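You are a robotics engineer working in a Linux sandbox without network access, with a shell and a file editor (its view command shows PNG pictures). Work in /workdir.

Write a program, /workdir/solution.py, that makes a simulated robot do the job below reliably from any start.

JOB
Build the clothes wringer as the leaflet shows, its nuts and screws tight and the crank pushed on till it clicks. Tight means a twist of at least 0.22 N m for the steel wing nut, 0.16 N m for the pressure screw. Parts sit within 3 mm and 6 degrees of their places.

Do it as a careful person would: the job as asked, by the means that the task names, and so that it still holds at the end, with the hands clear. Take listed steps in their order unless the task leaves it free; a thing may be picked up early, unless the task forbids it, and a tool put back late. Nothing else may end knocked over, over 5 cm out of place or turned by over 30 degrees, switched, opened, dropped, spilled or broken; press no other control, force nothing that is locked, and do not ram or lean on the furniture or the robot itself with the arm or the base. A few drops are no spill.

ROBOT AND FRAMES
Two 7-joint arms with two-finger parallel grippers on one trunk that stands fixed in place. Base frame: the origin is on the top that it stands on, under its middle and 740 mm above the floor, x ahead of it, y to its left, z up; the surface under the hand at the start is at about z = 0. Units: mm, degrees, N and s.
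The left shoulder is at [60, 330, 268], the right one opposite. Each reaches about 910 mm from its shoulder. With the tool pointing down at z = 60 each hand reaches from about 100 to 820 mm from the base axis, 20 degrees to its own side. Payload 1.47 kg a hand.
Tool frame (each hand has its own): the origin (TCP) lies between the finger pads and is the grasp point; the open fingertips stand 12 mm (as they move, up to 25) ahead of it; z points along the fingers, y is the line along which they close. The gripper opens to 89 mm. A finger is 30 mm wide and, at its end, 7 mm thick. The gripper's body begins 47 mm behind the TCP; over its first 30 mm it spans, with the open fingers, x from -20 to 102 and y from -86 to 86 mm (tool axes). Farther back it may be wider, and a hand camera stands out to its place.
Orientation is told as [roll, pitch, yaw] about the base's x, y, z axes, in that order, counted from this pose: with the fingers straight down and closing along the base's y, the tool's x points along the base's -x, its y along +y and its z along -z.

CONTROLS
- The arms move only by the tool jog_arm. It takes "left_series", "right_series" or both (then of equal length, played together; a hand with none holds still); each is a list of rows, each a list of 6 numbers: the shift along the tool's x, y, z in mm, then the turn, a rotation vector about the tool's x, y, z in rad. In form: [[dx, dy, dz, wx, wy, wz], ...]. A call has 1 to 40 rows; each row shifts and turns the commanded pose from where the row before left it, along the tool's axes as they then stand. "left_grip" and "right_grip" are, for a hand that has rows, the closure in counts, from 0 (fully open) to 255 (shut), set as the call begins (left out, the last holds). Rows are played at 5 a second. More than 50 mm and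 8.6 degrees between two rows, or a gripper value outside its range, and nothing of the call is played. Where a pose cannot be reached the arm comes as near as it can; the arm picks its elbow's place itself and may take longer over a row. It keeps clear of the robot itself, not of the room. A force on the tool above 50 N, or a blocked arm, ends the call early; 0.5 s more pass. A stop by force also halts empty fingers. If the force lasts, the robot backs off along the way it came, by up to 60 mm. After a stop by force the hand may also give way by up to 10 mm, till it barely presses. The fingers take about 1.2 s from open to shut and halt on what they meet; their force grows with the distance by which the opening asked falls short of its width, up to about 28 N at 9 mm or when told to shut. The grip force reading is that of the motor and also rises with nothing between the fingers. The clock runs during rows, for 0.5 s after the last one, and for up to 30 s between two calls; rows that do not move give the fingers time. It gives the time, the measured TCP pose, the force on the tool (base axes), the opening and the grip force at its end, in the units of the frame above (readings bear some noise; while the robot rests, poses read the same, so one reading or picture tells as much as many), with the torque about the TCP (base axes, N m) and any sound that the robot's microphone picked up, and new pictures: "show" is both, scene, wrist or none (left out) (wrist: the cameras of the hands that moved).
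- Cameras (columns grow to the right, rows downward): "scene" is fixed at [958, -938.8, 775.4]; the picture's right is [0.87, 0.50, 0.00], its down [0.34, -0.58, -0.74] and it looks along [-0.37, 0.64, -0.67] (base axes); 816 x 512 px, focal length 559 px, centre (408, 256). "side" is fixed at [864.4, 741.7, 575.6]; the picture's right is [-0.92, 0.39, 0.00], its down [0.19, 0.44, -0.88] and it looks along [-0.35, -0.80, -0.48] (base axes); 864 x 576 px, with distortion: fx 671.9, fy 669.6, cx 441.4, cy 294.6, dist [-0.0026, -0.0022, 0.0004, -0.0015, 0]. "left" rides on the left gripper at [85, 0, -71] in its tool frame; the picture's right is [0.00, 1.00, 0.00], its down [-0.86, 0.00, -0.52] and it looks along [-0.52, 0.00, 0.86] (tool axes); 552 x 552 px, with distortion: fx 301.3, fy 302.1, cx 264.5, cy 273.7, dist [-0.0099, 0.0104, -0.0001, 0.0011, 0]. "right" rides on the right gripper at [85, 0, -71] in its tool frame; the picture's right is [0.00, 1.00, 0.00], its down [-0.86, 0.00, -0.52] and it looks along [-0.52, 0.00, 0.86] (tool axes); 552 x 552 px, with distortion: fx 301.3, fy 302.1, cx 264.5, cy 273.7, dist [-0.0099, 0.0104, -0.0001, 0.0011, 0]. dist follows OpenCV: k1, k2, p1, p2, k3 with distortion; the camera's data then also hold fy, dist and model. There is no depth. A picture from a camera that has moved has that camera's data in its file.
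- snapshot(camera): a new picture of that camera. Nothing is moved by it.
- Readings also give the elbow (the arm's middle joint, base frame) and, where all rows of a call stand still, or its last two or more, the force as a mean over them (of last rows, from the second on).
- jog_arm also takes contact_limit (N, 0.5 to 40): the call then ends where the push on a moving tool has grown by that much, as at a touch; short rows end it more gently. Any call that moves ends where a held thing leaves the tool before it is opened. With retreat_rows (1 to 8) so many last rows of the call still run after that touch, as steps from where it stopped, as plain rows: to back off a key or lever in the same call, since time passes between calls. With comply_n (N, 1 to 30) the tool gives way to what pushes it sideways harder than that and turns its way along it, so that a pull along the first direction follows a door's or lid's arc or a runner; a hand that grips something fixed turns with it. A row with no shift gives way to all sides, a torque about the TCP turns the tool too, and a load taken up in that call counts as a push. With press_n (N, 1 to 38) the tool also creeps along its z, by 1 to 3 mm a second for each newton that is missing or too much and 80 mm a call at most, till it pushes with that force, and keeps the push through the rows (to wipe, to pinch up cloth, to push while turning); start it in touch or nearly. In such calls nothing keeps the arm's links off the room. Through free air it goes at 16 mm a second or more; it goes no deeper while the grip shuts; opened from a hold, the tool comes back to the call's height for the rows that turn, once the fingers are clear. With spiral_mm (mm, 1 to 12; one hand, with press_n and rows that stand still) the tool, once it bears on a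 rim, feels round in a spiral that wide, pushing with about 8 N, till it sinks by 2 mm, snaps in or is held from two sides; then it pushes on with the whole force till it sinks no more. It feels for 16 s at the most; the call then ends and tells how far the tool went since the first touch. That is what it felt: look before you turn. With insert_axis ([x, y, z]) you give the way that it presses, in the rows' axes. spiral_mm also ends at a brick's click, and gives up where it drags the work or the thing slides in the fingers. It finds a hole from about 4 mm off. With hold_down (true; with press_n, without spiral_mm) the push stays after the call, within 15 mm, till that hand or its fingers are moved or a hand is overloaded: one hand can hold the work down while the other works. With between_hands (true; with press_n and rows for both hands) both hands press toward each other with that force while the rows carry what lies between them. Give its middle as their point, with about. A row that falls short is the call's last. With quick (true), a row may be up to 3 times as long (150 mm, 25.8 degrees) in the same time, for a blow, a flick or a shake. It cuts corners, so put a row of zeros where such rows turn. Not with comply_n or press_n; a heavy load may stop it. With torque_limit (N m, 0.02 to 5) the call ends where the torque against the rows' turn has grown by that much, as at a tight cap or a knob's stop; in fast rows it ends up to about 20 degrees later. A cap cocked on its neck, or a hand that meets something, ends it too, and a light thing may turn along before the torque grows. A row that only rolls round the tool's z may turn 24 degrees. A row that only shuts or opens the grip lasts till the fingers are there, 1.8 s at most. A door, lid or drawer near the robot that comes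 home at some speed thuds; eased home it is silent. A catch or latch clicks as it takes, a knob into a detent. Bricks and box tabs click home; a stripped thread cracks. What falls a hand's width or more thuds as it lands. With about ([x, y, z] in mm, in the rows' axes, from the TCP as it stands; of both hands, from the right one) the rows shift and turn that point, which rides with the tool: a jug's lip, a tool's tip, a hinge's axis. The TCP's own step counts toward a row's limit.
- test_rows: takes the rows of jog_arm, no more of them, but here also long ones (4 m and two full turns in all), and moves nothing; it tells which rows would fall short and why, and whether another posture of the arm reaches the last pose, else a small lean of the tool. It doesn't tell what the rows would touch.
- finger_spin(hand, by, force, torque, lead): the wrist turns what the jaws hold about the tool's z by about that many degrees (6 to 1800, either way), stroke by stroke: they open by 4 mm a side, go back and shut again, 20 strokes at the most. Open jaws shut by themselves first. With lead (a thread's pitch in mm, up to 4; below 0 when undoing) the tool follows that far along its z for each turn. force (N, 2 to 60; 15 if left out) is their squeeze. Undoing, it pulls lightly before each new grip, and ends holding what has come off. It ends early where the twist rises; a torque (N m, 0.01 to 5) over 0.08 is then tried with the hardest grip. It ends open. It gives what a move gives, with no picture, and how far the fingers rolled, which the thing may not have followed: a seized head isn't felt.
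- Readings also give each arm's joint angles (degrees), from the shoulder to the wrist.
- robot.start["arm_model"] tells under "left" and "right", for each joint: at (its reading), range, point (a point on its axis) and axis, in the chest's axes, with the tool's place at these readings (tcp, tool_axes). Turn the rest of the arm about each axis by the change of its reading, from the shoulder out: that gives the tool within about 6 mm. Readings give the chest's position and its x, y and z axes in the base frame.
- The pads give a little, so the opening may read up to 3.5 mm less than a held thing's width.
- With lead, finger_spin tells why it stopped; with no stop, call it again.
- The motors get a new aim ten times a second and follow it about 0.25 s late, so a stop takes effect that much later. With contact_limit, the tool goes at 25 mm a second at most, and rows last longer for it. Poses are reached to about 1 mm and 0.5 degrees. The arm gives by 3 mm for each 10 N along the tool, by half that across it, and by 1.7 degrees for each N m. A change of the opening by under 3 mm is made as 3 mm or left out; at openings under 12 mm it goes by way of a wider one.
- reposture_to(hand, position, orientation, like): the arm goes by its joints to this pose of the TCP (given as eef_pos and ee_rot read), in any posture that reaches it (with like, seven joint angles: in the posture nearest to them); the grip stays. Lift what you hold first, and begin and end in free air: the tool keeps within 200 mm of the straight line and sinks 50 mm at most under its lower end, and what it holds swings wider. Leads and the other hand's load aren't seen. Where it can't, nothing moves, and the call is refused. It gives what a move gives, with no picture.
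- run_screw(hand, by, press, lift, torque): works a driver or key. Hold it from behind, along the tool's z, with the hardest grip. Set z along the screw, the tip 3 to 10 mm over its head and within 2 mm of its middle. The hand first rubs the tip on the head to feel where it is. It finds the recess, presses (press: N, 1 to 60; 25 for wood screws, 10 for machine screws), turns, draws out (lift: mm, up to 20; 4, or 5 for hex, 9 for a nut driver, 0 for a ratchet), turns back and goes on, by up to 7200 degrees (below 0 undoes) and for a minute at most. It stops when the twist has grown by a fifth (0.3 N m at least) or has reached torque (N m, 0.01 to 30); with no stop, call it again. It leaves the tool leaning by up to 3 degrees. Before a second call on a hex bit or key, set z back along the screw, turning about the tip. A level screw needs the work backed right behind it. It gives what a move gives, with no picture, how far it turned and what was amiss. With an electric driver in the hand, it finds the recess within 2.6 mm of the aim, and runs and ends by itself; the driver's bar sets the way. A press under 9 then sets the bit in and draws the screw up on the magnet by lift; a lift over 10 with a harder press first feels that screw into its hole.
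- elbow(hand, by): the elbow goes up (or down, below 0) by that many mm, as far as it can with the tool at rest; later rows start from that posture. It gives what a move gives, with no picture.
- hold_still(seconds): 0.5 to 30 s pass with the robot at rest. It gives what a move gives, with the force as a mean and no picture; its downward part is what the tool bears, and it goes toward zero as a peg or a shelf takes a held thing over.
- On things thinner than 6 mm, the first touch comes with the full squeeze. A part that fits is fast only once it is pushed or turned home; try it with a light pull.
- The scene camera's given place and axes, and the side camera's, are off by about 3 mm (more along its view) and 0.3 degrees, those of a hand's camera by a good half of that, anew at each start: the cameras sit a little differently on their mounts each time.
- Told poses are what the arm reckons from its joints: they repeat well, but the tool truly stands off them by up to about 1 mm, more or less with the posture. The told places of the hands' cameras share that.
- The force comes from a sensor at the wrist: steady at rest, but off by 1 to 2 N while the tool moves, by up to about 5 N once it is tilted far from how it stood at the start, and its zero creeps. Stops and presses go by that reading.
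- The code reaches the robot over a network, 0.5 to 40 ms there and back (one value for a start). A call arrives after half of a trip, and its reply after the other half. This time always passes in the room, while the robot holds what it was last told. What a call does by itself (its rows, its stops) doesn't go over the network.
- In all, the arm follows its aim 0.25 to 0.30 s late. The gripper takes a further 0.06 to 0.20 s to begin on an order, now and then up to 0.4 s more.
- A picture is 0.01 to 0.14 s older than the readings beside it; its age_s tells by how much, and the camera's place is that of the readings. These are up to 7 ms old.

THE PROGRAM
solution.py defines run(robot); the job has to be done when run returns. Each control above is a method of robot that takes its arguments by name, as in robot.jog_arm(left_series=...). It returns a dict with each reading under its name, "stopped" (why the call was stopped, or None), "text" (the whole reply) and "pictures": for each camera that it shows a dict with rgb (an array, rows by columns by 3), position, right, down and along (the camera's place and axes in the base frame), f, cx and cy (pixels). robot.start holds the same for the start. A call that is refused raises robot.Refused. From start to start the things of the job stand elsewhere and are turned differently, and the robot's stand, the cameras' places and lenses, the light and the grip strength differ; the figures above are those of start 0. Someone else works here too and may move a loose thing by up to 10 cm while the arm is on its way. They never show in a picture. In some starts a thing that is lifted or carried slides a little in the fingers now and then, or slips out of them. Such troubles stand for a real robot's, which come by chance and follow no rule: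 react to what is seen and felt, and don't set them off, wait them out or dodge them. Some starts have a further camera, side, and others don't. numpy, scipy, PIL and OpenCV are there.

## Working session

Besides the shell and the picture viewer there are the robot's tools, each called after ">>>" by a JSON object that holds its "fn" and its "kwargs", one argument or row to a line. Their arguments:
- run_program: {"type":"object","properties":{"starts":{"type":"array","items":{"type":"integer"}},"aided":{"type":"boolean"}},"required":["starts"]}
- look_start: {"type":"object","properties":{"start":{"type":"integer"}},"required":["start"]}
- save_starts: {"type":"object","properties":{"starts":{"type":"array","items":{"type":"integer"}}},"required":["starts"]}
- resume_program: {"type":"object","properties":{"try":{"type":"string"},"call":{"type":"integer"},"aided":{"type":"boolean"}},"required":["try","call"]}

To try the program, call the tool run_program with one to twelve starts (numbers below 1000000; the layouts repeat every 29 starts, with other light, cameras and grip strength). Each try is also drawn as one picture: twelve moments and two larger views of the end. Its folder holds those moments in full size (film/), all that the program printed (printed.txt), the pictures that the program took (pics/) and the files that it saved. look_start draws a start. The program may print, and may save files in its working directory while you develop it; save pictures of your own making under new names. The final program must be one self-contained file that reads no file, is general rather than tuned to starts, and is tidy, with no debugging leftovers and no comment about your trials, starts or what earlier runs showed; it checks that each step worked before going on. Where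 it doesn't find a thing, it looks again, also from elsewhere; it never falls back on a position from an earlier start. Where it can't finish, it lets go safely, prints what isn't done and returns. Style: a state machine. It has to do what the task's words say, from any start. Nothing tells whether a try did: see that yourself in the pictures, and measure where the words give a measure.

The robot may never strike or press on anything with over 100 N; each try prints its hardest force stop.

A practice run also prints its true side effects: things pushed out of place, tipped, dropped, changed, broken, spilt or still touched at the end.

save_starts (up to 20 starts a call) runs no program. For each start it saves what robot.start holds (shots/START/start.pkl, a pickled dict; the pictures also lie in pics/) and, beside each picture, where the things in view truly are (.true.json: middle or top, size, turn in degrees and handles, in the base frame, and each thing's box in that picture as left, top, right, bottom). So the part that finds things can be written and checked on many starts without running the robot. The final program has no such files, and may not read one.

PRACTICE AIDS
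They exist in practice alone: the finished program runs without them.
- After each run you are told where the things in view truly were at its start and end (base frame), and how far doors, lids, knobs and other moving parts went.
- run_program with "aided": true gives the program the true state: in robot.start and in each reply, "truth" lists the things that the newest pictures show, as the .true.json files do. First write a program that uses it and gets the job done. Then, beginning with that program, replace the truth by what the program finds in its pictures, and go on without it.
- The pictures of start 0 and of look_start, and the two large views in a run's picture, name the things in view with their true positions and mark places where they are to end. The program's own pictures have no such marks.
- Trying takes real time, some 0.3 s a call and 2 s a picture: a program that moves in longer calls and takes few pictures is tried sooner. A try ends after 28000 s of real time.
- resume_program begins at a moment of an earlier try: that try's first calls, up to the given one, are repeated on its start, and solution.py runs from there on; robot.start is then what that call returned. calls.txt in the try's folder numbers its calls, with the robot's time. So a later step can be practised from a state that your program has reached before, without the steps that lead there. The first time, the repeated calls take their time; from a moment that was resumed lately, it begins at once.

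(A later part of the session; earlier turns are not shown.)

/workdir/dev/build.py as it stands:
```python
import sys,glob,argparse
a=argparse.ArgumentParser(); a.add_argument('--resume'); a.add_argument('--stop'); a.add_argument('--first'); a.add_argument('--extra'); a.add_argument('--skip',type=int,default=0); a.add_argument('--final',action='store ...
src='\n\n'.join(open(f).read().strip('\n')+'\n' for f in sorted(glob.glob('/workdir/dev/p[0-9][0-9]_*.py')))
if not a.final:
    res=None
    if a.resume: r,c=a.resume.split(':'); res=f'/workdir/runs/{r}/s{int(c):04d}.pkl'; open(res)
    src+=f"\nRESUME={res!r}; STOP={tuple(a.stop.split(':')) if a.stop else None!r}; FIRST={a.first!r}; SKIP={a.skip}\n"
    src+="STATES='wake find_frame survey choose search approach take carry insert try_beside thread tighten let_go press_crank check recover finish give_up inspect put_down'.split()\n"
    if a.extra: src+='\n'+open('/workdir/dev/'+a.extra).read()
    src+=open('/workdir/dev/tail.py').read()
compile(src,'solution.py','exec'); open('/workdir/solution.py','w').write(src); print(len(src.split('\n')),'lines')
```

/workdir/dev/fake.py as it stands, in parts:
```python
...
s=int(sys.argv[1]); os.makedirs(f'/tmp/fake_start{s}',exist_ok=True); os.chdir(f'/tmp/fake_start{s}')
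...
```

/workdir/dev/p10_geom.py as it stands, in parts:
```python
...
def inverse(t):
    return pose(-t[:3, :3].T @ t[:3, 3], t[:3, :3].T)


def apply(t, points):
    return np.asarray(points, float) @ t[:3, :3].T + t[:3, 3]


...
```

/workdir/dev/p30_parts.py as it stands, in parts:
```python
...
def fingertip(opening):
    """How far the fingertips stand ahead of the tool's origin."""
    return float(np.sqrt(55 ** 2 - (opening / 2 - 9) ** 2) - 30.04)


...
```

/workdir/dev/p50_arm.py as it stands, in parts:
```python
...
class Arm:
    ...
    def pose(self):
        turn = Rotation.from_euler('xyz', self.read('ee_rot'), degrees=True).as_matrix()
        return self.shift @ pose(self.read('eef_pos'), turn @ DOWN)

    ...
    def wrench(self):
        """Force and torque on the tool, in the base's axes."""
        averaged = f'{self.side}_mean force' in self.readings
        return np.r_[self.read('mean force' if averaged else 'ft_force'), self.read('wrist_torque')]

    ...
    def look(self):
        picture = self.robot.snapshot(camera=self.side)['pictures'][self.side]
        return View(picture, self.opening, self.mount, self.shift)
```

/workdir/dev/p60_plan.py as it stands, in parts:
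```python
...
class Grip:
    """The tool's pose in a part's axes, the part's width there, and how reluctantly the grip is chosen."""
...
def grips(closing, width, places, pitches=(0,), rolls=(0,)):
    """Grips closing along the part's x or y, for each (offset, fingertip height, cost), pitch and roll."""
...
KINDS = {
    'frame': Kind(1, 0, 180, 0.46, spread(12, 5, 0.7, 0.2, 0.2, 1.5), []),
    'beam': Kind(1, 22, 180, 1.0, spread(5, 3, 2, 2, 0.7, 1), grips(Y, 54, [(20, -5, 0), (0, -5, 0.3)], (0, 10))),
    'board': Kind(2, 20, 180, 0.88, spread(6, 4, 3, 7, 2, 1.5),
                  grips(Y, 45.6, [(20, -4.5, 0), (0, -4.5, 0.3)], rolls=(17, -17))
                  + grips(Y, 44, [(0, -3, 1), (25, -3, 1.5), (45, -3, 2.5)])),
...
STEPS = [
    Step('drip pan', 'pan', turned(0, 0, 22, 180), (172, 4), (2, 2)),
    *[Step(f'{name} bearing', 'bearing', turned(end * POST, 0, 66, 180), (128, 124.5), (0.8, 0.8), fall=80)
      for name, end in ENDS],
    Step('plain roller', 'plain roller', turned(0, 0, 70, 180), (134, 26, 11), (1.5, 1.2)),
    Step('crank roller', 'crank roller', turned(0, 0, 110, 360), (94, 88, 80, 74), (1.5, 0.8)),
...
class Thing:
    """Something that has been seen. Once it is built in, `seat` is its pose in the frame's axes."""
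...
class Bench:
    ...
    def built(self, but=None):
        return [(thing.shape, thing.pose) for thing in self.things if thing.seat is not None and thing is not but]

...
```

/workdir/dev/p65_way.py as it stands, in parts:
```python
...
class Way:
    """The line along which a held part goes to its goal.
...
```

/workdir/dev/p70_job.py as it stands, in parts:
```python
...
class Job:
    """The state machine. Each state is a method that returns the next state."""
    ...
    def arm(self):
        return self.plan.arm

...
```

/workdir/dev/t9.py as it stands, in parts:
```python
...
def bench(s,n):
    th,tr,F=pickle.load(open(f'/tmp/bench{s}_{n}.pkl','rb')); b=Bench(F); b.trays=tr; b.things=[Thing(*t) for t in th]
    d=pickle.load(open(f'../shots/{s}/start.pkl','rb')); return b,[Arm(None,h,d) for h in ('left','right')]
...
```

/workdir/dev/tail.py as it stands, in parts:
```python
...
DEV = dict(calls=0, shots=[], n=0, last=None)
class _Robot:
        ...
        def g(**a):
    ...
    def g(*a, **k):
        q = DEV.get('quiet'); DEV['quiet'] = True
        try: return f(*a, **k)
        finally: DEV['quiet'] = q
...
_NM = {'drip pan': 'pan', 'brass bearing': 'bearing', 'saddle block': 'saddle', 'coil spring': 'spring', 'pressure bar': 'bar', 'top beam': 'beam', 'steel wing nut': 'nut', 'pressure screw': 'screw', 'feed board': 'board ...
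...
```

```bash
cd /workdir/dev; cat > x2.py <<'EOF'
import os
START = int(os.getcwd().split('start')[-1].split('_')[0]) if 'start' in os.getcwd() else 0
LOW = 'pan bearing roller saddle spring bar beam'
SUB = {0: LOW, 1: LOW, 7: LOW[4:], 5: 'bearing roller crank', 6: 'bearing roller crank', 26: 'bearing roller crank', 8: 'bearing roller crank',
       10: 'beam nut', 14: 'beam nut', 15: 'beam screw', 22: 'board', 23: 'board'}
T_MAX = 560
def EXTRA(job):
    job.todo = [s for s in STEPS if s.kind.split()[-1] in SUB.get(START, SUB[0]).split()]
    if START in (26, 8):
        job.todo[-1].goals = [pose((171, 0, 110))]
        KINDS['crank'].grips = [Grip(pose((0, 38, 0)) @ g.pose, g.width, g.cost) for g in grips(X, 10, [(0, -7, 0)], (0, 10, 20))]
_choose = Job.choose
def _ch(s):
    if START in (22, 23) and not s.bench.built():
        s.bench.things += [Thing(t.kind, s.bench.frame @ t.goals[0], t.goals[0]) for t in STEPS if t.kind in ('crank roller', 'bar', 'beam')]
    return _choose(s)
Job.choose = _ch
_squeeze = Job.squeeze
def _sq(s, steps):
    out = _squeeze(s, steps)
    print('    squeeze', np.round(steps, 1), [(apply(inverse(s.site) @ a.pose, (-15.5, 0, fingertip(a.opening))).round(1), (a.wrench[:3] @ s.site[:3, :3]).round(1)) for a in s.arms])
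    return out
Job.squeeze = _sq
_turn = Way.turn
def _tn(s, by, *a, **k):
    out = _turn(s, by, *a, **k)
    if by == -180:
        DEV['strokes'] = DEV.get('strokes', 0) + 1
        if DEV['strokes'] % 3 == 1:
            s.arm.look(); print('    TRUE', [(apply(inverse(s.line), t['centre']).round(1), t.get('yaw'), t.get('tilt')) for t in DEV.get('truth', []) if _NM.get(t['name']) == s.step.kind])
    return out
Way.turn = _tn
EOF
python build.py --extra x2.py; for s in 5 23; do OMP_NUM_THREADS=1 timeout 250 python fake.py $s & done; wait; tail -30 /tmp/fake_start5/log.txt | cut -c1-200
```

```text
1919 lines
END ('finish', None) calls 142 t 233.6999999999963 real 14
END ('finish', 'near feed board') calls 26 t 49.60000000000014 real 28
[106 t=161 r=14] insert: crank 
          t163 h 18.0/18.0 off [-0.  0.  0.] want [0. 0. 0.] F [0. 0. 0.] T [0. 0. 0.] 
          t164 h 4.5/4.5 off [-0.  0.  0.] want [0. 0. 0.] F [0. 0. 0.] T [0. 0. 0.] 
          t167 h -3.5/-3.5 off [-0.  0.  0.] want [0. 0. 0.] F [0. 0. 0.] T [0. 0. 0.] 
          t168 h -5.0/-5.0 off [-0.  0.  0.] want [0. 0. 0.] F [0. 0. 0.] T [0. 0. 0.] 
[110 t=168 r=14] let_go: crank 
[112 t=170 r=14] choose: crank 
[112 t=170 r=14] approach: crank ('right', array([ 0.  , 19.59, 22.24]), 1.1, 24.0, 0.0, True, 74)
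[116 t=178 r=14] take: crank 
[119 t=182 r=14] carry: crank (10.0, array([ 0.,  0., -0.,  0.,  0.,  0.]))
          t192 h 15.0/15.0 off [-0. -0.  0.] want [0. 0. 0.] F [0. 0. 0.] T [0. 0. 0.] 
          t193 h 13.8/13.8 off [ 0. -0.  0.] want [0. 0. 0.] F [0. 0. 0.] T [0. 0. 0.] 
          t194 h 12.6/12.6 off [ 0. -0.  0.] want [0. 0. 0.] F [0. 0. 0.] T [0. 0. 0.] 
[126 t=194 r=14] insert: crank 
          t196 h 6.6/6.6 off [ 0. -0.  0.] want [0. 0. 0.] F [0. 0. 0.] T [0. 0. 0.] 
          t197 h 4.6/4.6 off [ 0. -0.  0.] want [0. 0. 0.] F [0. 0. 0.] T [0. 0. 0.] 
          t199 h -0.0/-0.0 off [ 0. -0.  0.] want [0. 0. 0.] F [0. 0. 0.] T [0. 0. 0.] 
[129 t=199 r=14] let_go: crank 
[131 t=202 r=14] press_crank: crank 
   #133 jog_arm  ['click']
    squeeze [0 0] [(array([189.3,  -0. , 110. ]), array([0., 0., 0.])), (array([-152.,    0.,  104.]), array([0., 0., 0.]))]
   #137 jog_arm  ['click']
    squeeze [0.8 0.8] [(array([164.1,  -0. , 110. ]), array([0., 0., 0.])), (array([-125.2,    0. ,  104. ]), array([0., 0., 0.]))]
    squeeze [-10 -10] [(array([174.1,  -0. , 110. ]), array([0., 0., 0.])), (array([-135.2,    0. ,  104. ]), array([0., 0., 0.]))]
    squeeze [-10 -10] [(array([184.1,  -0. , 110. ]), array([0., 0., 0.])), (array([-145.2,    0. ,  104. ]), array([0., 0., 0.]))]
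   #140 jog_arm  ['click']
[140 t=230 r=14] check: crank 
[141 t=230 r=14] choose: None 
[141 t=230 r=14] finish: None 
END ('finish', None) calls 142 t 233.6999999999963 real 14
```

```bash
cd /workdir/dev; sed -i "s/10: 'beam nut', 14: 'beam nut', 15: 'beam screw', 22: 'board', 23: 'board'/23: 'beam nut', 14: 'beam nut', 15: 'beam screw', 22: 'board', 10: 'board'/; s/START in (22, 23)/START in (22, 10)/" x2.py; python build.py --extra x2.py; for s in 22 10; do OMP_NUM_THREADS=1 timeout 250 python fake.py $s & done; wait;  OMP_NUM_THREADS=1 timeout 250 python fake.py 6; grep -hE 'approach:|Not done' /tmp/fake_start{22,10,6}/log.txt | cut -c1-170
```

```text
1919 lines
END ('finish', None) calls 63 t 96.90000000000065 real 9
END ('finish', 'near feed board') calls 26 t 49.800000000000146 real 20
END ('finish', None) calls 122 t 203.0999999999976 real 10
[4 t=3 r=8] approach: near feed board ('left', array([20.  ,  5.47, 17.88]), np.float64(0.0), 59.6, 0.0, True, 18)
[23 t=31 r=8] approach: far feed board ('right', array([ 0. ,  0. , 20.4]), 1.0, 58.0, 0.0, False, 0)
[44 t=65 r=9] approach: far feed board ('right', array([ 0.  , -5.47, 17.88]), 0.3, 59.6, 0.0, True, 18)
Not done: near feed board, far feed board
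[4 t=2 r=9] approach: right bearing ('right', array([  0.  , -15.  ,  25.45]), np.float64(0.6), 47.0, 51.0, True, 0)
[23 t=30 r=10] approach: left bearing ('right', array([ 0.  , 15.  , 25.45]), np.float64(0.0), 47.0, 51.0, True, 0)
[43 t=59 r=10] approach: plain roller ('right', array([-22.  ,   0.  ,  14.85]), np.float64(0.0), 50.0, 0.0, True, 0)
[69 t=102 r=10] approach: crank roller ('right', array([ 0.  ,  0.  , 14.85]), 0.0, 54.0, 0.0, True, 0)
[91 t=139 r=10] approach: crank ('right', array([ 0.  , 18.72, 22.1 ]), 1.1, 24.0, 0.0, True, 74)
```

```bash
cd /workdir/dev; sed -i "s/14: 'beam nut', 15: 'beam screw', 22: 'board', 10: 'board'/10: 'beam nut', 15: 'beam screw', 22: 'board', 14: 'board'/; s/START in (22, 10)/START in (22, 14)/" x2.py; python build.py --extra x2.py; OMP_NUM_THREADS=1 timeout 250 python fake.py 14; grep -hE 'approach:|Not done' /tmp/fake_start14/log.txt | cut -c1-170
```

```text
1919 lines
END ('finish', None) calls 43 t 64.5000000000003 real 6
[4 t=2 r=6] approach: near feed board ('left', array([20.  ,  5.47, 17.88]), np.float64(0.0), 59.6, 0.0, True, 18)
[23 t=30 r=6] approach: far feed board ('right', array([20.  ,  5.47, 17.88]), np.float64(0.0), 59.6, 0.0, True, 18)
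```

>>> {"fn": "run_program", "kwargs": {
  "starts": [0,1,7,5,6,26,8,10,23,15,22,14],
  "aided": true
}}

```text
start 0: the program ran to its end; ended at 561 s after 329 calls; force stops 0; side effects: wringer beam is still touched; picture: runs/012_start0/film.png
truly, at the start (base frame, mm): wringer frame middle [462.0, -173.0, 104.0], turned 94.0 degrees; drip pan middle [535.0, 45.0, 14.0], turned -178.0 degrees; plain roller middle [525.0, -376.0, 24.0], turned 90.0 degrees; crank roller middle [525.0, -448.0, 24.0], turned 90.0 degrees; brass bearing middle [640.0, -515.0, 14.0], turned 90.0 degrees; saddle block middle [508.0, -512.0, 18.0], turned -130.0 degrees; coil spring middle [605.0, -167.0, 16.0], turned 88.0 degrees; feed board middle [553.0, -598.0, 21.0], turned 12.0 degrees; brass bearing middle [565.0, -515.0, 14.0], turned 90.0 degrees; saddle block middle [387.0, -511.0, 18.0], turned 114.0 degrees; coil spring middle [665.0, -169.0, 16.0], turned 88.0 degrees; feed board middle [569.0, 269.0, 22.0], turned 178.0 degrees; pressure bar middle [532.0, 114.0, 20.0], turned -178.0 degrees; top beam middle [530.0, 183.0, 22.0], turned -178.0 degrees; steel wing nut middle [661.0, -281.0, 14.0], turned 88.0 degrees; pressure screw middle [603.0, -279.0, 29.0], turned 88.0 degrees
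truly, at the end (base frame, mm): wringer frame middle [462.0, -173.0, 104.0], turned 94.0 degrees; drip pan middle [462.0, -172.0, 22.0], turned -87.0 degrees; plain roller middle [463.0, -174.0, 70.0], turned -177.0 degrees; crank roller middle [461.0, -159.0, 110.0], turned -176.0 degrees; brass bearing middle [455.0, -56.0, 66.0], turned 93.0 degrees; saddle block middle [470.0, -291.0, 136.0], turned -86.0 degrees; coil spring middle [470.0, -291.0, 150.0], turned 94.0 degrees; feed board middle [553.0, -598.0, 21.0], turned 12.0 degrees; brass bearing middle [469.0, -292.0, 66.0], turned 94.0 degrees; saddle block middle [455.0, -55.0, 137.0], turned -86.0 degrees; coil spring middle [453.0, -53.0, 151.0], turned 80.0 degrees; feed board middle [569.0, 269.0, 22.0], turned 178.0 degrees; pressure bar middle [462.0, -173.0, 169.0], turned -86.0 degrees; top beam middle [462.0, -173.0, 213.0], turned 94.0 degrees; steel wing nut middle [661.0, -281.0, 14.0], turned 88.0 degrees; pressure screw middle [603.0, -279.0, 29.0], turned 88.0 degrees
END ('insert', 'top beam') calls 329 t 560.9 real 2178

start 1: the program ran to its end; ended at 483 s after 272 calls; force stops 0; side effects: none; picture: runs/012_start1/film.png
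truly, at the start (base frame, mm): wringer frame middle [446.0, -176.0, 104.0], turned 87.0 degrees; drip pan middle [525.0, 43.0, 14.0], turned -180.0 degrees; plain roller middle [531.0, -377.0, 24.0], turned 90.0 degrees; crank roller middle [531.0, -449.0, 24.0], turned 90.0 degrees; brass bearing middle [646.0, -518.0, 14.0], turned 90.0 degrees; saddle block middle [513.0, -510.0, 18.0], turned -95.0 degrees; coil spring middle [603.0, -165.0, 16.0], turned 93.0 degrees; feed board middle [531.0, -583.0, 20.0], turned -180.0 degrees; brass bearing middle [571.0, -518.0, 14.0], turned 90.0 degrees; saddle block middle [455.0, -521.0, 18.0], turned 8.0 degrees; coil spring middle [663.0, -163.0, 16.0], turned 93.0 degrees; feed board middle [592.0, 248.0, 19.0], turned 0.0 degrees; pressure bar middle [525.0, 112.0, 20.0], turned -180.0 degrees; top beam middle [525.0, 181.0, 22.0], turned -180.0 degrees; steel wing nut middle [668.0, -274.0, 14.0], turned 93.0 degrees; pressure screw middle [610.0, -277.0, 29.0], turned 93.0 degrees
truly, at the end (base frame, mm): wringer frame middle [446.0, -176.0, 104.0], turned 87.0 degrees; drip pan middle [446.0, -175.0, 22.0], turned -93.0 degrees; plain roller middle [446.0, -176.0, 70.0], turned 177.0 degrees; crank roller middle [447.0, -162.0, 110.0], turned 177.0 degrees; brass bearing middle [452.0, -58.0, 66.0], turned 87.0 degrees; saddle block middle [440.0, -294.0, 136.0], turned -93.0 degrees; coil spring middle [439.0, -295.0, 150.0], turned 95.0 degrees; feed board middle [531.0, -583.0, 20.0], turned -180.0 degrees; brass bearing middle [440.0, -294.0, 66.0], turned 87.0 degrees; saddle block middle [452.0, -58.0, 136.0], turned 87.0 degrees; coil spring middle [450.0, -58.0, 150.0], turned 97.0 degrees;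 feed board middle [592.0, 248.0, 19.0], turned 0.0 degrees; pressure bar middle [446.0, -175.0, 168.0], turned -93.0 degrees; top beam middle [446.0, -176.0, 192.0], turned 87.0 degrees; steel wing nut middle [668.0, -274.0, 14.0], turned 93.0 degrees; pressure screw middle [610.0, -277.0, 29.0], turned 93.0 degrees
END ('finish', None) calls 272 t 482.6 real 1773

start 7: the program ran to its end; ended at 442 s after 252 calls; force stops 0; side effects: none; picture: runs/012_start7/film.png
truly, at the start (base frame, mm): wringer frame middle [455.0, -113.0, 104.0], turned 92.0 degrees; drip pan middle [525.0, 104.0, 14.0], turned 180.0 degrees; plain roller middle [551.0, -329.0, 24.0], turned 89.0 degrees; crank roller middle [550.0, -401.0, 24.0], turned 89.0 degrees; brass bearing middle [664.0, -471.0, 14.0], turned 89.0 degrees; saddle block middle [509.0, -469.0, 18.0], turned 89.0 degrees; coil spring middle [599.0, -110.0, 16.0], turned 93.0 degrees; feed board middle [549.0, -535.0, 20.0], turned 179.0 degrees; brass bearing middle [604.0, -464.0, 14.0], turned 172.0 degrees; saddle block middle [409.0, -457.0, 18.0], turned -19.0 degrees; coil spring middle [659.0, -107.0, 16.0], turned 93.0 degrees; feed board middle [585.0, 332.0, 22.0], turned 167.0 degrees; pressure bar middle [525.0, 173.0, 20.0], turned 180.0 degrees; top beam middle [525.0, 242.0, 22.0], turned 180.0 degrees; steel wing nut middle [664.0, -219.0, 14.0], turned 93.0 degrees; pressure screw middle [606.0, -222.0, 29.0], turned 93.0 degrees
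truly, at the end (base frame, mm): wringer frame middle [455.0, -113.0, 104.0], turned 92.0 degrees; drip pan middle [525.0, 104.0, 14.0], turned 180.0 degrees; plain roller middle [454.0, -113.0, 70.0], turned -178.0 degrees; crank roller middle [455.0, -98.0, 110.0], turned -178.0 degrees; brass bearing middle [450.0, 6.0, 66.0], turned 92.0 degrees; saddle block middle [458.0, -230.0, 136.0], turned 92.0 degrees; coil spring middle [456.0, -230.0, 150.0], turned 103.0 degrees; feed board middle [548.0, -534.0, 20.0], turned 179.0 degrees; brass bearing middle [459.0, -231.0, 66.0], turned -88.0 degrees; saddle block middle [450.0, 6.0, 137.0], turned -88.0 degrees; coil spring middle [612.0, -131.0, 16.0], turned 89.0 degrees; feed board middle [585.0, 332.0, 22.0], turned 167.0 degrees; pressure bar middle [525.0, 173.0, 20.0], turned 180.0 degrees; top beam middle [525.0, 242.0, 22.0], turned 180.0 degrees; steel wing nut middle [664.0, -219.0, 14.0], turned 93.0 degrees; pressure screw middle [606.0, -222.0, 29.0], turned 93.0 degrees
END ('finish', 'left spring') calls 252 t 442.3 real 1599

start 5: the program ran to its end; ended at 452 s after 253 calls; force stops 0; side effects: none; picture: runs/012_start5/film.png
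truly, at the start (base frame, mm): wringer frame middle [450.0, -200.0, 104.0], turned 88.0 degrees; drip pan middle [521.0, 3.0, 14.0], turned -178.0 degrees; plain roller middle [539.0, -425.0, 24.0], turned 86.0 degrees; crank roller middle [535.0, -495.0, 24.0], turned 86.0 degrees; brass bearing middle [645.0, -571.0, 14.0], turned 86.0 degrees; saddle block middle [642.0, -636.0, 18.0], turned 159.0 degrees; coil spring middle [600.0, -208.0, 16.0], turned 90.0 degrees; feed board middle [466.0, -658.0, 22.0], turned -9.0 degrees; brass bearing middle [554.0, -588.0, 14.0], turned -80.0 degrees; saddle block middle [416.0, -557.0, 18.0], turned 86.0 degrees; coil spring middle [660.0, -208.0, 16.0], turned 90.0 degrees; feed board middle [540.0, 251.0, 21.0], turned 17.0 degrees; pressure bar middle [518.0, 72.0, 20.0], turned -178.0 degrees; top beam middle [516.0, 141.0, 22.0], turned -178.0 degrees; steel wing nut middle [660.0, -320.0, 14.0], turned 90.0 degrees; pressure screw middle [602.0, -320.0, 29.0], turned 90.0 degrees
truly, at the end (base frame, mm): wringer frame middle [450.0, -200.0, 104.0], turned 88.0 degrees; drip pan middle [521.0, 3.0, 14.0], turned -178.0 degrees; plain roller middle [451.0, -201.0, 70.0], turned 178.0 degrees; crank roller middle [451.0, -189.0, 110.0], turned 178.0 degrees; brass bearing middle [455.0, -83.0, 66.0], turned 88.0 degrees; saddle block middle [642.0, -636.0, 18.0], turned 159.0 degrees; coil spring middle [600.0, -208.0, 16.0], turned 90.0 degrees; feed board middle [467.0, -658.0, 22.0], turned -9.0 degrees; brass bearing middle [446.0, -319.0, 66.0], turned -92.0 degrees; saddle block middle [416.0, -557.0, 18.0], turned 86.0 degrees; coil spring middle [660.0, -208.0, 16.0], turned 90.0 degrees; feed board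 middle [540.0, 251.0, 21.0], turned 17.0 degrees; pressure bar middle [518.0, 72.0, 20.0], turned -178.0 degrees; top beam middle [516.0, 141.0, 22.0], turned -178.0 degrees; steel wing nut middle [660.0, -320.0, 14.0], turned 90.0 degrees; pressure screw middle [602.0, -320.0, 29.0], turned 90.0 degrees
END ('finish', 'crank') calls 253 t 451.8 real 1687

start 6: the program ran to its end; ended at 418 s after 237 calls; force stops 0; side effects: none; picture: runs/012_start6/film.png
truly, at the start (base frame, mm): wringer frame middle [450.0, -214.0, 104.0], turned 81.0 degrees; drip pan middle [551.0, 12.0, 14.0], turned -176.0 degrees; plain roller middle [516.0, -434.0, 24.0], turned 93.0 degrees; crank roller middle [519.0, -506.0, 24.0], turned 93.0 degrees; brass bearing middle [638.0, -569.0, 14.0], turned 93.0 degrees; saddle block middle [483.0, -576.0, 18.0], turned 93.0 degrees; coil spring middle [612.0, -206.0, 16.0], turned 86.0 degrees; feed board middle [526.0, -639.0, 20.0], turned -177.0 degrees; brass bearing middle [563.0, -572.0, 14.0], turned 93.0 degrees; saddle block middle [408.0, -580.0, 18.0], turned 93.0 degrees; coil spring middle [672.0, -210.0, 16.0], turned 86.0 degrees; feed board middle [484.0, 245.0, 22.0], turned 168.0 degrees; pressure bar middle [546.0, 81.0, 20.0], turned -176.0 degrees; top beam middle [542.0, 150.0, 22.0], turned -176.0 degrees; steel wing nut middle [664.0, -322.0, 14.0], turned 86.0 degrees; pressure screw middle [606.0, -318.0, 29.0], turned 86.0 degrees
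truly, at the end (base frame, mm): wringer frame middle [450.0, -214.0, 104.0], turned 81.0 degrees; drip pan middle [551.0, 12.0, 14.0], turned -176.0 degrees; plain roller middle [451.0, -216.0, 70.0], turned 171.0 degrees; crank roller middle [452.0, -202.0, 110.0], turned 171.0 degrees; brass bearing middle [469.0, -98.0, 66.0], turned 81.0 degrees; saddle block middle [483.0, -576.0, 18.0], turned 93.0 degrees; coil spring middle [612.0, -206.0, 16.0], turned 86.0 degrees; feed board middle [526.0, -639.0, 20.0], turned -177.0 degrees; brass bearing middle [432.0, -331.0, 66.0], turned 81.0 degrees; saddle block middle [408.0, -580.0, 18.0], turned 93.0 degrees; coil spring middle [672.0, -210.0, 16.0], turned 86.0 degrees; feed board middle [484.0, 245.0, 22.0], turned 168.0 degrees; pressure bar middle [546.0, 81.0, 20.0], turned -176.0 degrees; top beam middle [542.0, 150.0, 22.0], turned -176.0 degrees; steel wing nut middle [664.0, -322.0, 14.0], turned 86.0 degrees; pressure screw middle [606.0, -318.0, 29.0], turned 86.0 degrees
END ('finish', 'crank') calls 237 t 418.2 real 1547

start 26: the program ran to its end; ended at 424 s after 226 calls; force stops 0; side effects: none; picture: runs/012_start26/film.png
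truly, at the start (base frame, mm): wringer frame middle [472.0, -199.0, 104.0], turned 88.0 degrees; drip pan middle [542.0, 16.0, 14.0], turned -176.0 degrees; plain roller middle [535.0, -424.0, 24.0], turned 85.0 degrees; crank roller middle [529.0, -496.0, 24.0], turned 85.0 degrees; brass bearing middle [622.0, -576.0, 14.0], turned -2.0 degrees; saddle block middle [466.0, -550.0, 18.0], turned -31.0 degrees; coil spring middle [600.0, -208.0, 16.0], turned 90.0 degrees; feed board middle [480.0, -643.0, 22.0], turned 169.0 degrees; brass bearing middle [563.0, -568.0, 14.0], turned 85.0 degrees; saddle block middle [409.0, -555.0, 18.0], turned 85.0 degrees; coil spring middle [660.0, -208.0, 16.0], turned 90.0 degrees; feed board middle [529.0, 226.0, 20.0], turned -176.0 degrees; pressure bar middle [538.0, 84.0, 20.0], turned -176.0 degrees; top beam middle [534.0, 153.0, 22.0], turned -176.0 degrees; steel wing nut middle [660.0, -320.0, 14.0], turned 90.0 degrees; pressure screw middle [602.0, -320.0, 29.0], turned 90.0 degrees
truly, at the end (base frame, mm): wringer frame middle [472.0, -199.0, 104.0], turned 88.0 degrees; drip pan middle [542.0, 16.0, 14.0], turned -176.0 degrees; plain roller middle [471.0, -201.0, 70.0], turned 178.0 degrees; crank roller middle [473.0, -187.0, 110.0], turned 178.0 degrees; brass bearing middle [477.0, -82.0, 66.0], turned 88.0 degrees; saddle block middle [466.0, -551.0, 18.0], turned -31.0 degrees; coil spring middle [600.0, -208.0, 16.0], turned 90.0 degrees; feed board middle [480.0, -643.0, 22.0], turned 169.0 degrees; brass bearing middle [467.0, -318.0, 66.0], turned 88.0 degrees; saddle block middle [408.0, -555.0, 18.0], turned 85.0 degrees; coil spring middle [660.0, -208.0, 16.0], turned 90.0 degrees; feed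 board middle [529.0, 226.0, 20.0], turned -176.0 degrees; pressure bar middle [538.0, 84.0, 20.0], turned -176.0 degrees; top beam middle [534.0, 153.0, 22.0], turned -176.0 degrees; steel wing nut middle [660.0, -320.0, 14.0], turned 90.0 degrees; pressure screw middle [602.0, -320.0, 29.0], turned 90.0 degrees
END ('finish', 'crank') calls 226 t 424.1 real 1641

start 8: the program ran to its end; ended at 432 s after 220 calls; force stops 0; side effects: none; picture: runs/012_start8/film.png
truly, at the start (base frame, mm): wringer frame middle [441.0, -11.0, 104.0], turned 87.0 degrees; drip pan middle [520.0, 204.0, 14.0], turned -179.0 degrees; plain roller middle [530.0, -228.0, 24.0], turned 95.0 degrees; crank roller middle [536.0, -300.0, 24.0], turned 95.0 degrees; brass bearing middle [656.0, -359.0, 14.0], turned 95.0 degrees; saddle block middle [501.0, -372.0, 18.0], turned 95.0 degrees; coil spring middle [607.0, -10.0, 16.0], turned 91.0 degrees; feed board middle [512.0, -464.0, 22.0], turned -14.0 degrees; brass bearing middle [581.0, -365.0, 14.0], turned 95.0 degrees; saddle block middle [427.0, -378.0, 18.0], turned 95.0 degrees; coil spring middle [667.0, -9.0, 16.0], turned 91.0 degrees; feed board middle [516.0, 415.0, 20.0], turned -179.0 degrees; pressure bar middle [519.0, 273.0, 20.0], turned -179.0 degrees; top beam middle [517.0, 342.0, 22.0], turned -179.0 degrees; steel wing nut middle [669.0, -121.0, 14.0], turned 91.0 degrees; pressure screw middle [611.0, -122.0, 29.0], turned 91.0 degrees
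truly, at the end (base frame, mm): wringer frame middle [441.0, -11.0, 104.0], turned 87.0 degrees; drip pan middle [547.0, 210.0, 14.0], turned 179.0 degrees; plain roller middle [441.0, -10.0, 70.0], turned 177.0 degrees; crank roller middle [441.0, 1.0, 110.0], turned 177.0 degrees; brass bearing middle [447.0, 107.0, 66.0], turned 87.0 degrees; saddle block middle [501.0, -371.0, 18.0], turned 95.0 degrees; coil spring middle [607.0, -10.0, 16.0], turned 91.0 degrees; feed board middle [512.0, -463.0, 22.0], turned -14.0 degrees; brass bearing middle [435.0, -129.0, 66.0], turned 87.0 degrees; saddle block middle [426.0, -377.0, 18.0], turned 95.0 degrees; coil spring middle [667.0, -9.0, 16.0], turned 91.0 degrees; feed board middle [516.0, 415.0, 20.0], turned -179.0 degrees; pressure bar middle [519.0, 273.0, 20.0], turned -179.0 degrees; top beam middle [517.0, 342.0, 22.0], turned -179.0 degrees; steel wing nut middle [669.0, -121.0, 14.0], turned 91.0 degrees; pressure screw middle [611.0, -122.0, 29.0], turned 91.0 degrees
END ('finish', 'crank') calls 220 t 432.1 real 1648

start 10: the program ran to its end; ended at 457 s after 207 calls; force stops 0; side effects: none; picture: runs/012_start10/film.png
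truly, at the start (base frame, mm): wringer frame middle [444.0, -209.0, 104.0], turned 88.0 degrees; drip pan middle [516.0, 6.0, 14.0], turned -179.0 degrees; plain roller middle [536.0, -433.0, 24.0], turned 86.0 degrees; crank roller middle [531.0, -505.0, 24.0], turned 86.0 degrees; brass bearing middle [645.0, -622.0, 14.0], turned 154.0 degrees; saddle block middle [484.0, -596.0, 18.0], turned 81.0 degrees; coil spring middle [600.0, -208.0, 16.0], turned 90.0 degrees; feed board middle [466.0, -663.0, 22.0], turned 176.0 degrees; brass bearing middle [567.0, -576.0, 14.0], turned 86.0 degrees; saddle block middle [412.0, -566.0, 18.0], turned 86.0 degrees; coil spring middle [660.0, -208.0, 16.0], turned 90.0 degrees; feed board middle [512.0, 217.0, 20.0], turned -179.0 degrees; pressure bar middle [514.0, 75.0, 20.0], turned -179.0 degrees; top beam middle [513.0, 144.0, 22.0], turned -179.0 degrees; steel wing nut middle [660.0, -320.0, 14.0], turned 90.0 degrees; pressure screw middle [602.0, -320.0, 29.0], turned 90.0 degrees
truly, at the end (base frame, mm): wringer frame middle [444.0, -209.0, 104.0], turned 88.0 degrees; drip pan middle [516.0, 6.0, 14.0], turned -179.0 degrees; plain roller middle [536.0, -433.0, 24.0], turned 86.0 degrees; crank roller middle [531.0, -505.0, 24.0], turned 86.0 degrees; brass bearing middle [645.0, -622.0, 14.0], turned 154.0 degrees; saddle block middle [484.0, -596.0, 18.0], turned 81.0 degrees; coil spring middle [600.0, -208.0, 16.0], turned 90.0 degrees; feed board middle [466.0, -663.0, 22.0], turned 176.0 degrees; brass bearing middle [567.0, -576.0, 14.0], turned 86.0 degrees; saddle block middle [412.0, -566.0, 18.0], turned 86.0 degrees; coil spring middle [660.0, -208.0, 16.0], turned 90.0 degrees; feed board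 middle [512.0, 217.0, 20.0], turned -179.0 degrees; pressure bar middle [514.0, 75.0, 20.0], turned -179.0 degrees; top beam middle [445.0, -210.0, 192.0], turned -92.0 degrees; steel wing nut middle [419.0, -326.0, 210.0], turned 49.0 degrees; pressure screw middle [602.0, -320.0, 29.0], turned 90.0 degrees
END ('finish', None) calls 207 t 456.7 real 2014

start 23: the program ran to its end; ended at 560 s after 399 calls; force stops 0; side effects: wringer nut is still touched; picture: runs/012_start23/film.png
truly, at the start (base frame, mm): wringer frame middle [441.0, -157.0, 104.0], turned -91.0 degrees; drip pan middle [537.0, 40.0, 14.0], turned -180.0 degrees; plain roller middle [523.0, -379.0, 24.0], turned 86.0 degrees; crank roller middle [518.0, -451.0, 24.0], turned 86.0 degrees; brass bearing middle [628.0, -527.0, 14.0], turned 86.0 degrees; saddle block middle [473.0, -516.0, 18.0], turned 86.0 degrees; coil spring middle [611.0, -159.0, 16.0], turned 89.0 degrees; feed board middle [509.0, -584.0, 20.0], turned 176.0 degrees; brass bearing middle [538.0, -519.0, 14.0], turned -89.0 degrees; saddle block middle [399.0, -511.0, 18.0], turned 86.0 degrees; coil spring middle [671.0, -160.0, 16.0], turned 89.0 degrees; feed board middle [537.0, 251.0, 20.0], turned -180.0 degrees; pressure bar middle [537.0, 109.0, 20.0], turned -180.0 degrees; top beam middle [485.0, 176.0, 20.0], turned 2.0 degrees; steel wing nut middle [669.0, -272.0, 14.0], turned 89.0 degrees; pressure screw middle [611.0, -271.0, 29.0], turned 89.0 degrees
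truly, at the end (base frame, mm): wringer frame middle [441.0, -158.0, 104.0], turned -91.0 degrees; drip pan middle [537.0, 40.0, 14.0], turned -180.0 degrees; plain roller middle [523.0, -379.0, 24.0], turned 86.0 degrees; crank roller middle [518.0, -451.0, 24.0], turned 86.0 degrees; brass bearing middle [628.0, -527.0, 14.0], turned 86.0 degrees; saddle block middle [473.0, -516.0, 18.0], turned 86.0 degrees; coil spring middle [611.0, -159.0, 16.0], turned 89.0 degrees; feed board middle [509.0, -584.0, 20.0], turned 176.0 degrees; brass bearing middle [538.0, -519.0, 14.0], turned -89.0 degrees; saddle block middle [399.0, -511.0, 18.0], turned 86.0 degrees; coil spring middle [671.0, -160.0, 16.0], turned 89.0 degrees; feed board middle [537.0, 251.0, 20.0], turned -180.0 degrees; pressure bar middle [537.0, 109.0, 20.0], turned -180.0 degrees; top beam middle [440.0, -158.0, 192.0], turned -91.0 degrees; steel wing nut middle [418.0, -275.0, 216.0], turned 148.0 degrees; pressure screw middle [611.0, -271.0, 29.0], turned 89.0 degrees
END ('insert', 'right wing nut') calls 399 t 560.4 real 2683

start 15: the program ran to its end; ended at 561 s after 319 calls; force stops 0; side effects: wringer screw is still touched; picture: runs/012_start15/film.png
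truly, at the start (base frame, mm): wringer frame middle [458.0, -202.0, 104.0], turned -82.0 degrees; drip pan middle [525.0, 4.0, 14.0], turned 180.0 degrees; plain roller middle [490.0, -444.0, 24.0], turned 100.0 degrees; crank roller middle [502.0, -515.0, 24.0], turned 100.0 degrees; brass bearing middle [627.0, -564.0, 14.0], turned 100.0 degrees; saddle block middle [474.0, -589.0, 18.0], turned 100.0 degrees; coil spring middle [610.0, -204.0, 16.0], turned 90.0 degrees; feed board middle [524.0, -647.0, 20.0], turned -170.0 degrees; brass bearing middle [553.0, -576.0, 14.0], turned 100.0 degrees; saddle block middle [400.0, -602.0, 18.0], turned 100.0 degrees; coil spring middle [670.0, -205.0, 16.0], turned 90.0 degrees; feed board middle [480.0, 226.0, 22.0], turned 0.0 degrees; pressure bar middle [525.0, 73.0, 20.0], turned 180.0 degrees; top beam middle [525.0, 142.0, 22.0], turned 180.0 degrees; steel wing nut middle [670.0, -317.0, 14.0], turned 90.0 degrees; pressure screw middle [612.0, -317.0, 29.0], turned 90.0 degrees
truly, at the end (base frame, mm): wringer frame middle [458.0, -202.0, 104.0], turned -82.0 degrees; drip pan middle [525.0, 4.0, 14.0], turned 180.0 degrees; plain roller middle [490.0, -444.0, 24.0], turned 100.0 degrees; crank roller middle [502.0, -515.0, 24.0], turned 100.0 degrees; brass bearing middle [627.0, -564.0, 14.0], turned 100.0 degrees; saddle block middle [474.0, -589.0, 18.0], turned 100.0 degrees; coil spring middle [610.0, -205.0, 16.0], turned 90.0 degrees; feed board middle [524.0, -647.0, 20.0], turned -170.0 degrees; brass bearing middle [553.0, -576.0, 14.0], turned 100.0 degrees; saddle block middle [400.0, -602.0, 18.0], turned 100.0 degrees; coil spring middle [670.0, -205.0, 16.0], turned 90.0 degrees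; feed board middle [480.0, 226.0, 22.0], turned 0.0 degrees; pressure bar middle [525.0, 73.0, 20.0], turned 180.0 degrees; top beam middle [458.0, -202.0, 192.0], turned -82.0 degrees; steel wing nut middle [670.0, -317.0, 14.0], turned 90.0 degrees; pressure screw middle [450.0, -144.0, 208.0], turned 158.0 degrees
END ('insert', 'left pressure screw') calls 319 t 560.9 real 2453

start 22: the program ran to its end; ended at 172 s after 91 calls; force stops 0; side effects: none; picture: runs/012_start22/film.png
truly, at the start (base frame, mm): wringer frame middle [454.0, -201.0, 104.0], turned 83.0 degrees; drip pan middle [525.0, 4.0, 14.0], turned -180.0 degrees; plain roller middle [528.0, -415.0, 24.0], turned 89.0 degrees; crank roller middle [528.0, -487.0, 24.0], turned 89.0 degrees; brass bearing middle [642.0, -557.0, 14.0], turned 89.0 degrees; saddle block middle [487.0, -556.0, 18.0], turned 89.0 degrees; coil spring middle [599.0, -203.0, 16.0], turned 90.0 degrees; feed board middle [526.0, -621.0, 20.0], turned 179.0 degrees; brass bearing middle [578.0, -544.0, 14.0], turned -69.0 degrees; saddle block middle [412.0, -555.0, 18.0], turned 89.0 degrees; coil spring middle [659.0, -203.0, 16.0], turned 90.0 degrees; feed board middle [573.0, 233.0, 22.0], turned 175.0 degrees; pressure bar middle [525.0, 73.0, 20.0], turned 180.0 degrees; top beam middle [525.0, 142.0, 22.0], turned 180.0 degrees; steel wing nut middle [659.0, -315.0, 14.0], turned 90.0 degrees; pressure screw middle [601.0, -315.0, 29.0], turned 90.0 degrees
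truly, at the end (base frame, mm): wringer frame middle [454.0, -201.0, 104.0], turned 83.0 degrees; drip pan middle [525.0, 4.0, 14.0], turned -180.0 degrees; plain roller middle [528.0, -415.0, 24.0], turned 89.0 degrees; crank roller middle [528.0, -487.0, 24.0], turned 89.0 degrees; brass bearing middle [642.0, -557.0, 14.0], turned 89.0 degrees; saddle block middle [487.0, -556.0, 18.0], turned 89.0 degrees; coil spring middle [599.0, -203.0, 16.0], turned 90.0 degrees; feed board middle [506.0, -207.0, 78.0], turned -97.0 degrees; brass bearing middle [578.0, -544.0, 14.0], turned -69.0 degrees; saddle block middle [412.0, -555.0, 18.0], turned 89.0 degrees; coil spring middle [659.0, -203.0, 16.0], turned 90.0 degrees; feed board middle [402.0, -195.0, 78.0], turned 83.0 degrees; pressure bar middle [525.0, 73.0, 20.0], turned 180.0 degrees; top beam middle [525.0, 142.0, 22.0], turned 180.0 degrees; steel wing nut middle [659.0, -315.0, 14.0], turned 90.0 degrees; pressure screw middle [601.0, -315.0, 29.0], turned 90.0 degrees
END ('finish', None) calls 91 t 172.2 real 646

start 14: the program ran to its end; ended at 198 s after 76 calls; force stops 0; side effects: none; picture: runs/012_start14/film.png
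truly, at the start (base frame, mm): wringer frame middle [467.0, -199.0, 104.0], turned 92.0 degrees; drip pan middle [525.0, 4.0, 14.0], turned 180.0 degrees; plain roller middle [525.0, -426.0, 24.0], turned 90.0 degrees; crank roller middle [525.0, -497.0, 24.0], turned 90.0 degrees; brass bearing middle [640.0, -565.0, 14.0], turned 90.0 degrees; saddle block middle [485.0, -565.0, 18.0], turned 90.0 degrees; coil spring middle [613.0, -202.0, 16.0], turned 93.0 degrees; feed board middle [548.0, -655.0, 22.0], turned 164.0 degrees; brass bearing middle [543.0, -556.0, 14.0], turned 57.0 degrees; saddle block middle [410.0, -565.0, 18.0], turned 90.0 degrees; coil spring middle [673.0, -199.0, 16.0], turned 93.0 degrees; feed board middle [470.0, 250.0, 20.0], turned -8.0 degrees; pressure bar middle [525.0, 73.0, 20.0], turned 180.0 degrees; top beam middle [468.0, 133.0, 21.0], turned -178.0 degrees; steel wing nut middle [679.0, -311.0, 14.0], turned 93.0 degrees; pressure screw middle [621.0, -314.0, 29.0], turned 93.0 degrees
truly, at the end (base frame, mm): wringer frame middle [467.0, -199.0, 104.0], turned 92.0 degrees; drip pan middle [525.0, 4.0, 14.0], turned 180.0 degrees; plain roller middle [525.0, -426.0, 24.0], turned 90.0 degrees; crank roller middle [525.0, -497.0, 24.0], turned 90.0 degrees; brass bearing middle [640.0, -565.0, 14.0], turned 90.0 degrees; saddle block middle [485.0, -565.0, 18.0], turned 90.0 degrees; coil spring middle [613.0, -202.0, 16.0], turned 93.0 degrees; feed board middle [548.0, -655.0, 22.0], turned 164.0 degrees; brass bearing middle [543.0, -556.0, 14.0], turned 57.0 degrees; saddle block middle [410.0, -565.0, 18.0], turned 90.0 degrees; coil spring middle [673.0, -199.0, 16.0], turned 93.0 degrees; feed board middle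 [474.0, 285.0, 6.0], turned 3.0 degrees; pressure bar middle [525.0, 73.0, 20.0], turned 180.0 degrees; top beam middle [469.0, 133.0, 21.0], turned -178.0 degrees; steel wing nut middle [679.0, -311.0, 14.0], turned 93.0 degrees; pressure screw middle [621.0, -314.0, 29.0], turned 93.0 degrees
END ('finish', 'near feed board') calls 76 t 198.0 real 671
```

```bash
cd /workdir; grep -vE '^    fit|choose|take:' runs/012_start1/log.txt | sed 's/np.float64//; s/array//g' | sed -n '5,400p' | cut -c1-150 | awk '/insert|check|approach|carry|let_go|try_|Setback|TRUTH|STOP|elbow|#/' | head -120
```

```text
    TRUTH pan in frame [222.5 -68.   13.6] yaw -180.0 tilt 0 minus mine [ 1.8 -1.6  0.4] frame err [ 0.1 -0.2] 87.1
[33 t=78 r=273] carry: drip pan (50.1, ([ 0.2 ,  0.  , -1.2 ,  0.  ,  0.05, -0.02]))
[41 t=90 r=323] insert: drip pan 
   #44 jog_arm stopped in row 14 (right hand): CONTACT []
     STOP t104 h -2.5/-2.2 off [-0.1 -0.6 -0.6] want [0. 0. 0.] F [0.2 0.9 2.9] T [ 0.01  0.05 -0.  ] 
[45 t=105 r=380] let_go: drip pan 
[47 t=108 r=392] check: drip pan 
    TRUTH pan in frame [ 0.8 -0.1 21.6] yaw -93.0 tilt 0 minus mine [ 0.1  0.7 -0.4] frame err [ 0.1 -0.2] 87.1
[48 t=108 r=396] approach: right bearing ('right', ([  0.  , -15.  ,  25.45]), (0.6), 47.0, 51.0, True, 0)
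    TRUTH bearing in frame [-335.5 -142.2   13.5] yaw 90.0 tilt 0 minus mine [-0.7 -0.3 -0.4] frame err [ 0.1 -0.2] 87.1
[57 t=124 r=449] carry: right bearing (32.7, ([ 0.2 ,  0.  , -1.3 ,  0.01,  0.01, -0.02]))
[64 t=134 r=487] insert: right bearing 
[66 t=141 r=518] let_go: right bearing 
[68 t=144 r=527] check: right bearing 
    TRUTH bearing in frame [-118.4   -0.1   65.6] yaw 88.0 tilt 0 minus mine [ 0.1 -0.4 -0.4] frame err [ 0.1 -0.2] 87.1
[69 t=144 r=530] approach: left bearing ('right', ([ 0.  , 15.  , 25.45]), (0.0), 47.0, 51.0, True, 0)
    TRUTH bearing in frame [-331.7 -217.1   13.4] yaw 90.0 tilt 0 minus mine [-0.8 -0.5 -0.5] frame err [ 0.1 -0.2] 87.1
[76 t=155 r=569] carry: left bearing (33.3, ([ 0.3 ,  0.2 , -1.4 , -0.03,  0.05, -0.02]))
[83 t=166 r=612] insert: left bearing 
[85 t=173 r=639] let_go: left bearing 
[87 t=176 r=649] check: left bearing 
    TRUTH bearing in frame [116.9  -0.3  65.7] yaw 87.0 tilt 0 minus mine [ 0.2 -1.1 -0.3] frame err [ 0.1 -0.2] 87.1
[90 t=180 r=664] approach: plain roller ('right', ([-22.  ,   0.  ,  14.85]), (0.0), 54.0, 0.0, True, 0)
    TRUTH plain roller in frame [-196.7  -95.2   23.5] yaw 90.0 tilt 90 minus mine [-1.5  0.4 -1.4] frame err [ 0.1 -0.2] 87.1
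[97 t=191 r=701] carry: plain roller (39.9, ([ 0.3 ,  0.2 , -5.1 , -0.03,  0.14, -0.01]))
[105 t=203 r=747] insert: plain roller 
   #112 jog_arm stopped in row 5 (right hand): CONTACT []
     STOP t220 h 1.2/1.2 off [ 0.6 -0.6 -0.5] want [0. 0. 0.] F [0.2 0.4 1.4] T [ 0.04 -0.19  0.08] 
[113 t=222 r=814] let_go: plain roller 
[115 t=225 r=824] check: plain roller 
    TRUTH plain roller in frame [-0.3 -0.2 69.6] yaw 177.0 tilt 90 minus mine [ 0.2 -0.3 -0.4] frame err [ 0.1 -0.2] 87.1
[116 t=225 r=825] approach: crank roller ('right', ([ 0.  ,  0.  , 14.85]), 0.0, 54.0, 0.0, True, 0)
    TRUTH crank roller in frame [-268.6  -98.8   23.5] yaw 90.0 tilt 90 minus mine [12.9  0.5 -1.4] frame err [ 0.1 -0.2] 87.1
[123 t=236 r=862] carry: crank roller (39.6, ([ 0.4 ,  0.  , -6.6 ,  0.  ,  0.05, -0.01]))
[131 t=248 r=906] insert: crank roller 
   #134 jog_arm stopped in row 7 (right hand): CONTACT []
     STOP t260 h 0.6/0.6 off [ 0.2 -0.7 -0.2] want [0. 0. 0.] F [ 0.2 -0.3  0.7] T [ 0.   -0.08 -0.02] 
[135 t=262 r=955] let_go: crank roller 
[137 t=265 r=965] check: crank roller 
    TRUTH crank roller in frame [ 13.8  -0.5 109.6] yaw 177.0 tilt 90 minus mine [ 1.2 13.7 -0.4] frame err [ 0.1 -0.2] 87.1
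[138 t=265 r=967] approach: right saddle ('right', ([ 0.  , 15.  , 16.45]), (0.0), 47.0, 12.0, True, 0)
    TRUTH saddle in frame [-330.4  -83.9   17.5] yaw -95.0 tilt 0 minus mine [-0.8  0.3 -1.8] frame err [ 0.1 -0.2] 87.1
[145 t=276 r=1005] carry: right saddle (33.3, ([ 0.4 ,  0.1 , -0.7 , -0.02,  0.05, -0.02]))
[152 t=285 r=1042] insert: right saddle 
[154 t=291 r=1071] let_go: right saddle 
[156 t=294 r=1085] check: right saddle 
    TRUTH saddle in frame [-118.4   -0.2  135.6] yaw -93.0 tilt 0 minus mine [ 0.1 -0.4 -0.7] frame err [ 0.1 -0.2] 87.1
[157 t=294 r=1087] approach: left saddle ('right', ([ 0.  , 15.  , 16.45]), (0.0), 47.0, 3.0, True, 0)
    TRUTH saddle in frame [-344.4  -26.5   17.5] yaw 8.0 tilt 0 minus mine [-0.7 -0.1 -1.4] frame err [ 0.1 -0.2] 87.1
[164 t=306 r=1128] carry: left saddle (32.7, ([ 0.5 ,  0.2 , -0.4 , -0.03,  0.07, -0.02]))
[171 t=316 r=1175] insert: left saddle 
[174 t=323 r=1208] let_go: left saddle 
[176 t=326 r=1218] check: left saddle 
    TRUTH saddle in frame [117.9  -0.3 135.7] yaw 87.0 tilt 3 minus mine [ 0.2 -0.1 -0.6] frame err [ 0.1 -0.2] 87.1
[179 t=330 r=1240] approach: right spring ('right', ([ 0.  ,  0.  , 42.46]), 0.0, 31.5, 32.0, True, 0)
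    TRUTH spring in frame [  18.7 -156.4   15.5] yaw 93.0 tilt 0 minus mine [ 1.3  0.  13.3] frame err [ 0.1 -0.2] 87.1
[186 t=348 r=1296] carry: right spring (17.7, ([ 0.6 ,  0.4 , -0.5 , -0.06,  0.09, -0.02]))
[193 t=357 r=1334] insert: right spring 
[195 t=361 r=1350] let_go: right spring 
[197 t=364 r=1360] check: right spring 
    TRUTH spring in frame [-119.5    0.8  149.6] yaw 95.0 tilt 1 minus mine [-0.9 -1.4 13.3] frame err [ 0.1 -0.2] 87.1
[198 t=364 r=1365] approach: left spring ('right', ([ 0.  ,  0.  , 42.46]), 0.0, 31.5, 32.0, True, 0)
    TRUTH spring in frame [  23.7 -216.2   15.5] yaw 93.0 tilt 0 minus mine [ 1.1 -1.1 12.2] frame err [ 0.1 -0.2] 87.1
[205 t=377 r=1401] carry: left spring (17.7, ([ 1.1 ,  0.5 , -0.5 , -0.1 ,  0.15, -0.02]))
[212 t=386 r=1426] insert: left spring 
[214 t=390 r=1438] let_go: left spring 
[216 t=393 r=1446] check: left spring 
    TRUTH spring in frame [117.8   1.7 149.7] yaw 97.0 tilt 3 minus mine [-1.8 -0.1 13.4] frame err [ 0.1 -0.2] 87.1
[221 t=403 r=1470] approach: pressure bar ('right', ([-20.  ,   0.  ,  18.51]), (0.0), 46.0, 0.0, True, 0)
    TRUTH bar in frame [291.4 -64.5  19.7] yaw -180.0 tilt 0 minus mine [ 1.4 -0.4 -0.1] frame err [ 0.1 -0.2] 87.1
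[228 t=414 r=1510] carry: pressure bar (32.1, ([ 0.5 ,  0.2 , -4.5 , -0.03,  0.15, -0.02]))
[236 t=426 r=1556] insert: pressure bar 
   #239 jog_arm stopped in row 6 (right hand): CONTACT []
     STOP t432 h 2.8/2.9 off [-0.3  0.1 -0.3] want [ 0.  0. -0.] F [-0.2 -0.1  0.8] T [-0.01  0.09  0.02] 
[240 t=433 r=1589] let_go: pressure bar 
[242 t=436 r=1600] check: pressure bar 
    TRUTH bar in frame [  0.7  -0.2 167.6] yaw -93.0 tilt 1 minus mine [0.2 0.7 1.3] frame err [ 0.1 -0.2] 87.1
[243 t=436 r=1601] approach: top beam ('left', ([-23.81,   0.  ,  19.29]), (0.8), 68.0, 0.0, True, 0)
    TRUTH beam in frame [360.3 -61.   21.7] yaw -180.0 tilt 0 minus mine [ 0.1 -0.7 -0.9] frame err [ 0.1 -0.2] 87.1
[253 t=453 r=1654] carry: top beam (54.0, ([-0.2 ,  0.3 , -2.  , -0.05,  0.  , -0.02]))
   elbow {'hand': 'left', 'by': 17.03487850934988} -> [228.1, 201.1, 477.0]
[264 t=468 r=1703] insert: top beam 
   #267 jog_arm stopped in row 8 (left hand): CONTACT []
     STOP t474 h 0.4/0.4 off [-0.   0.2 -0.8] want [0. 0. 0.] F [-0.3  0.1  0.8] T [-0.01 -0.11 -0.02] 
[268 t=475 r=1748] let_go: top beam 
[270 t=478 r=1760] check: top beam 
    TRUTH beam in frame [ -0.3  -0.2 191.6] yaw 87.0 tilt 0 minus mine [ 0.2 -0.3 -0.4] frame err [ 0.1 -0.2] 87.1
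```

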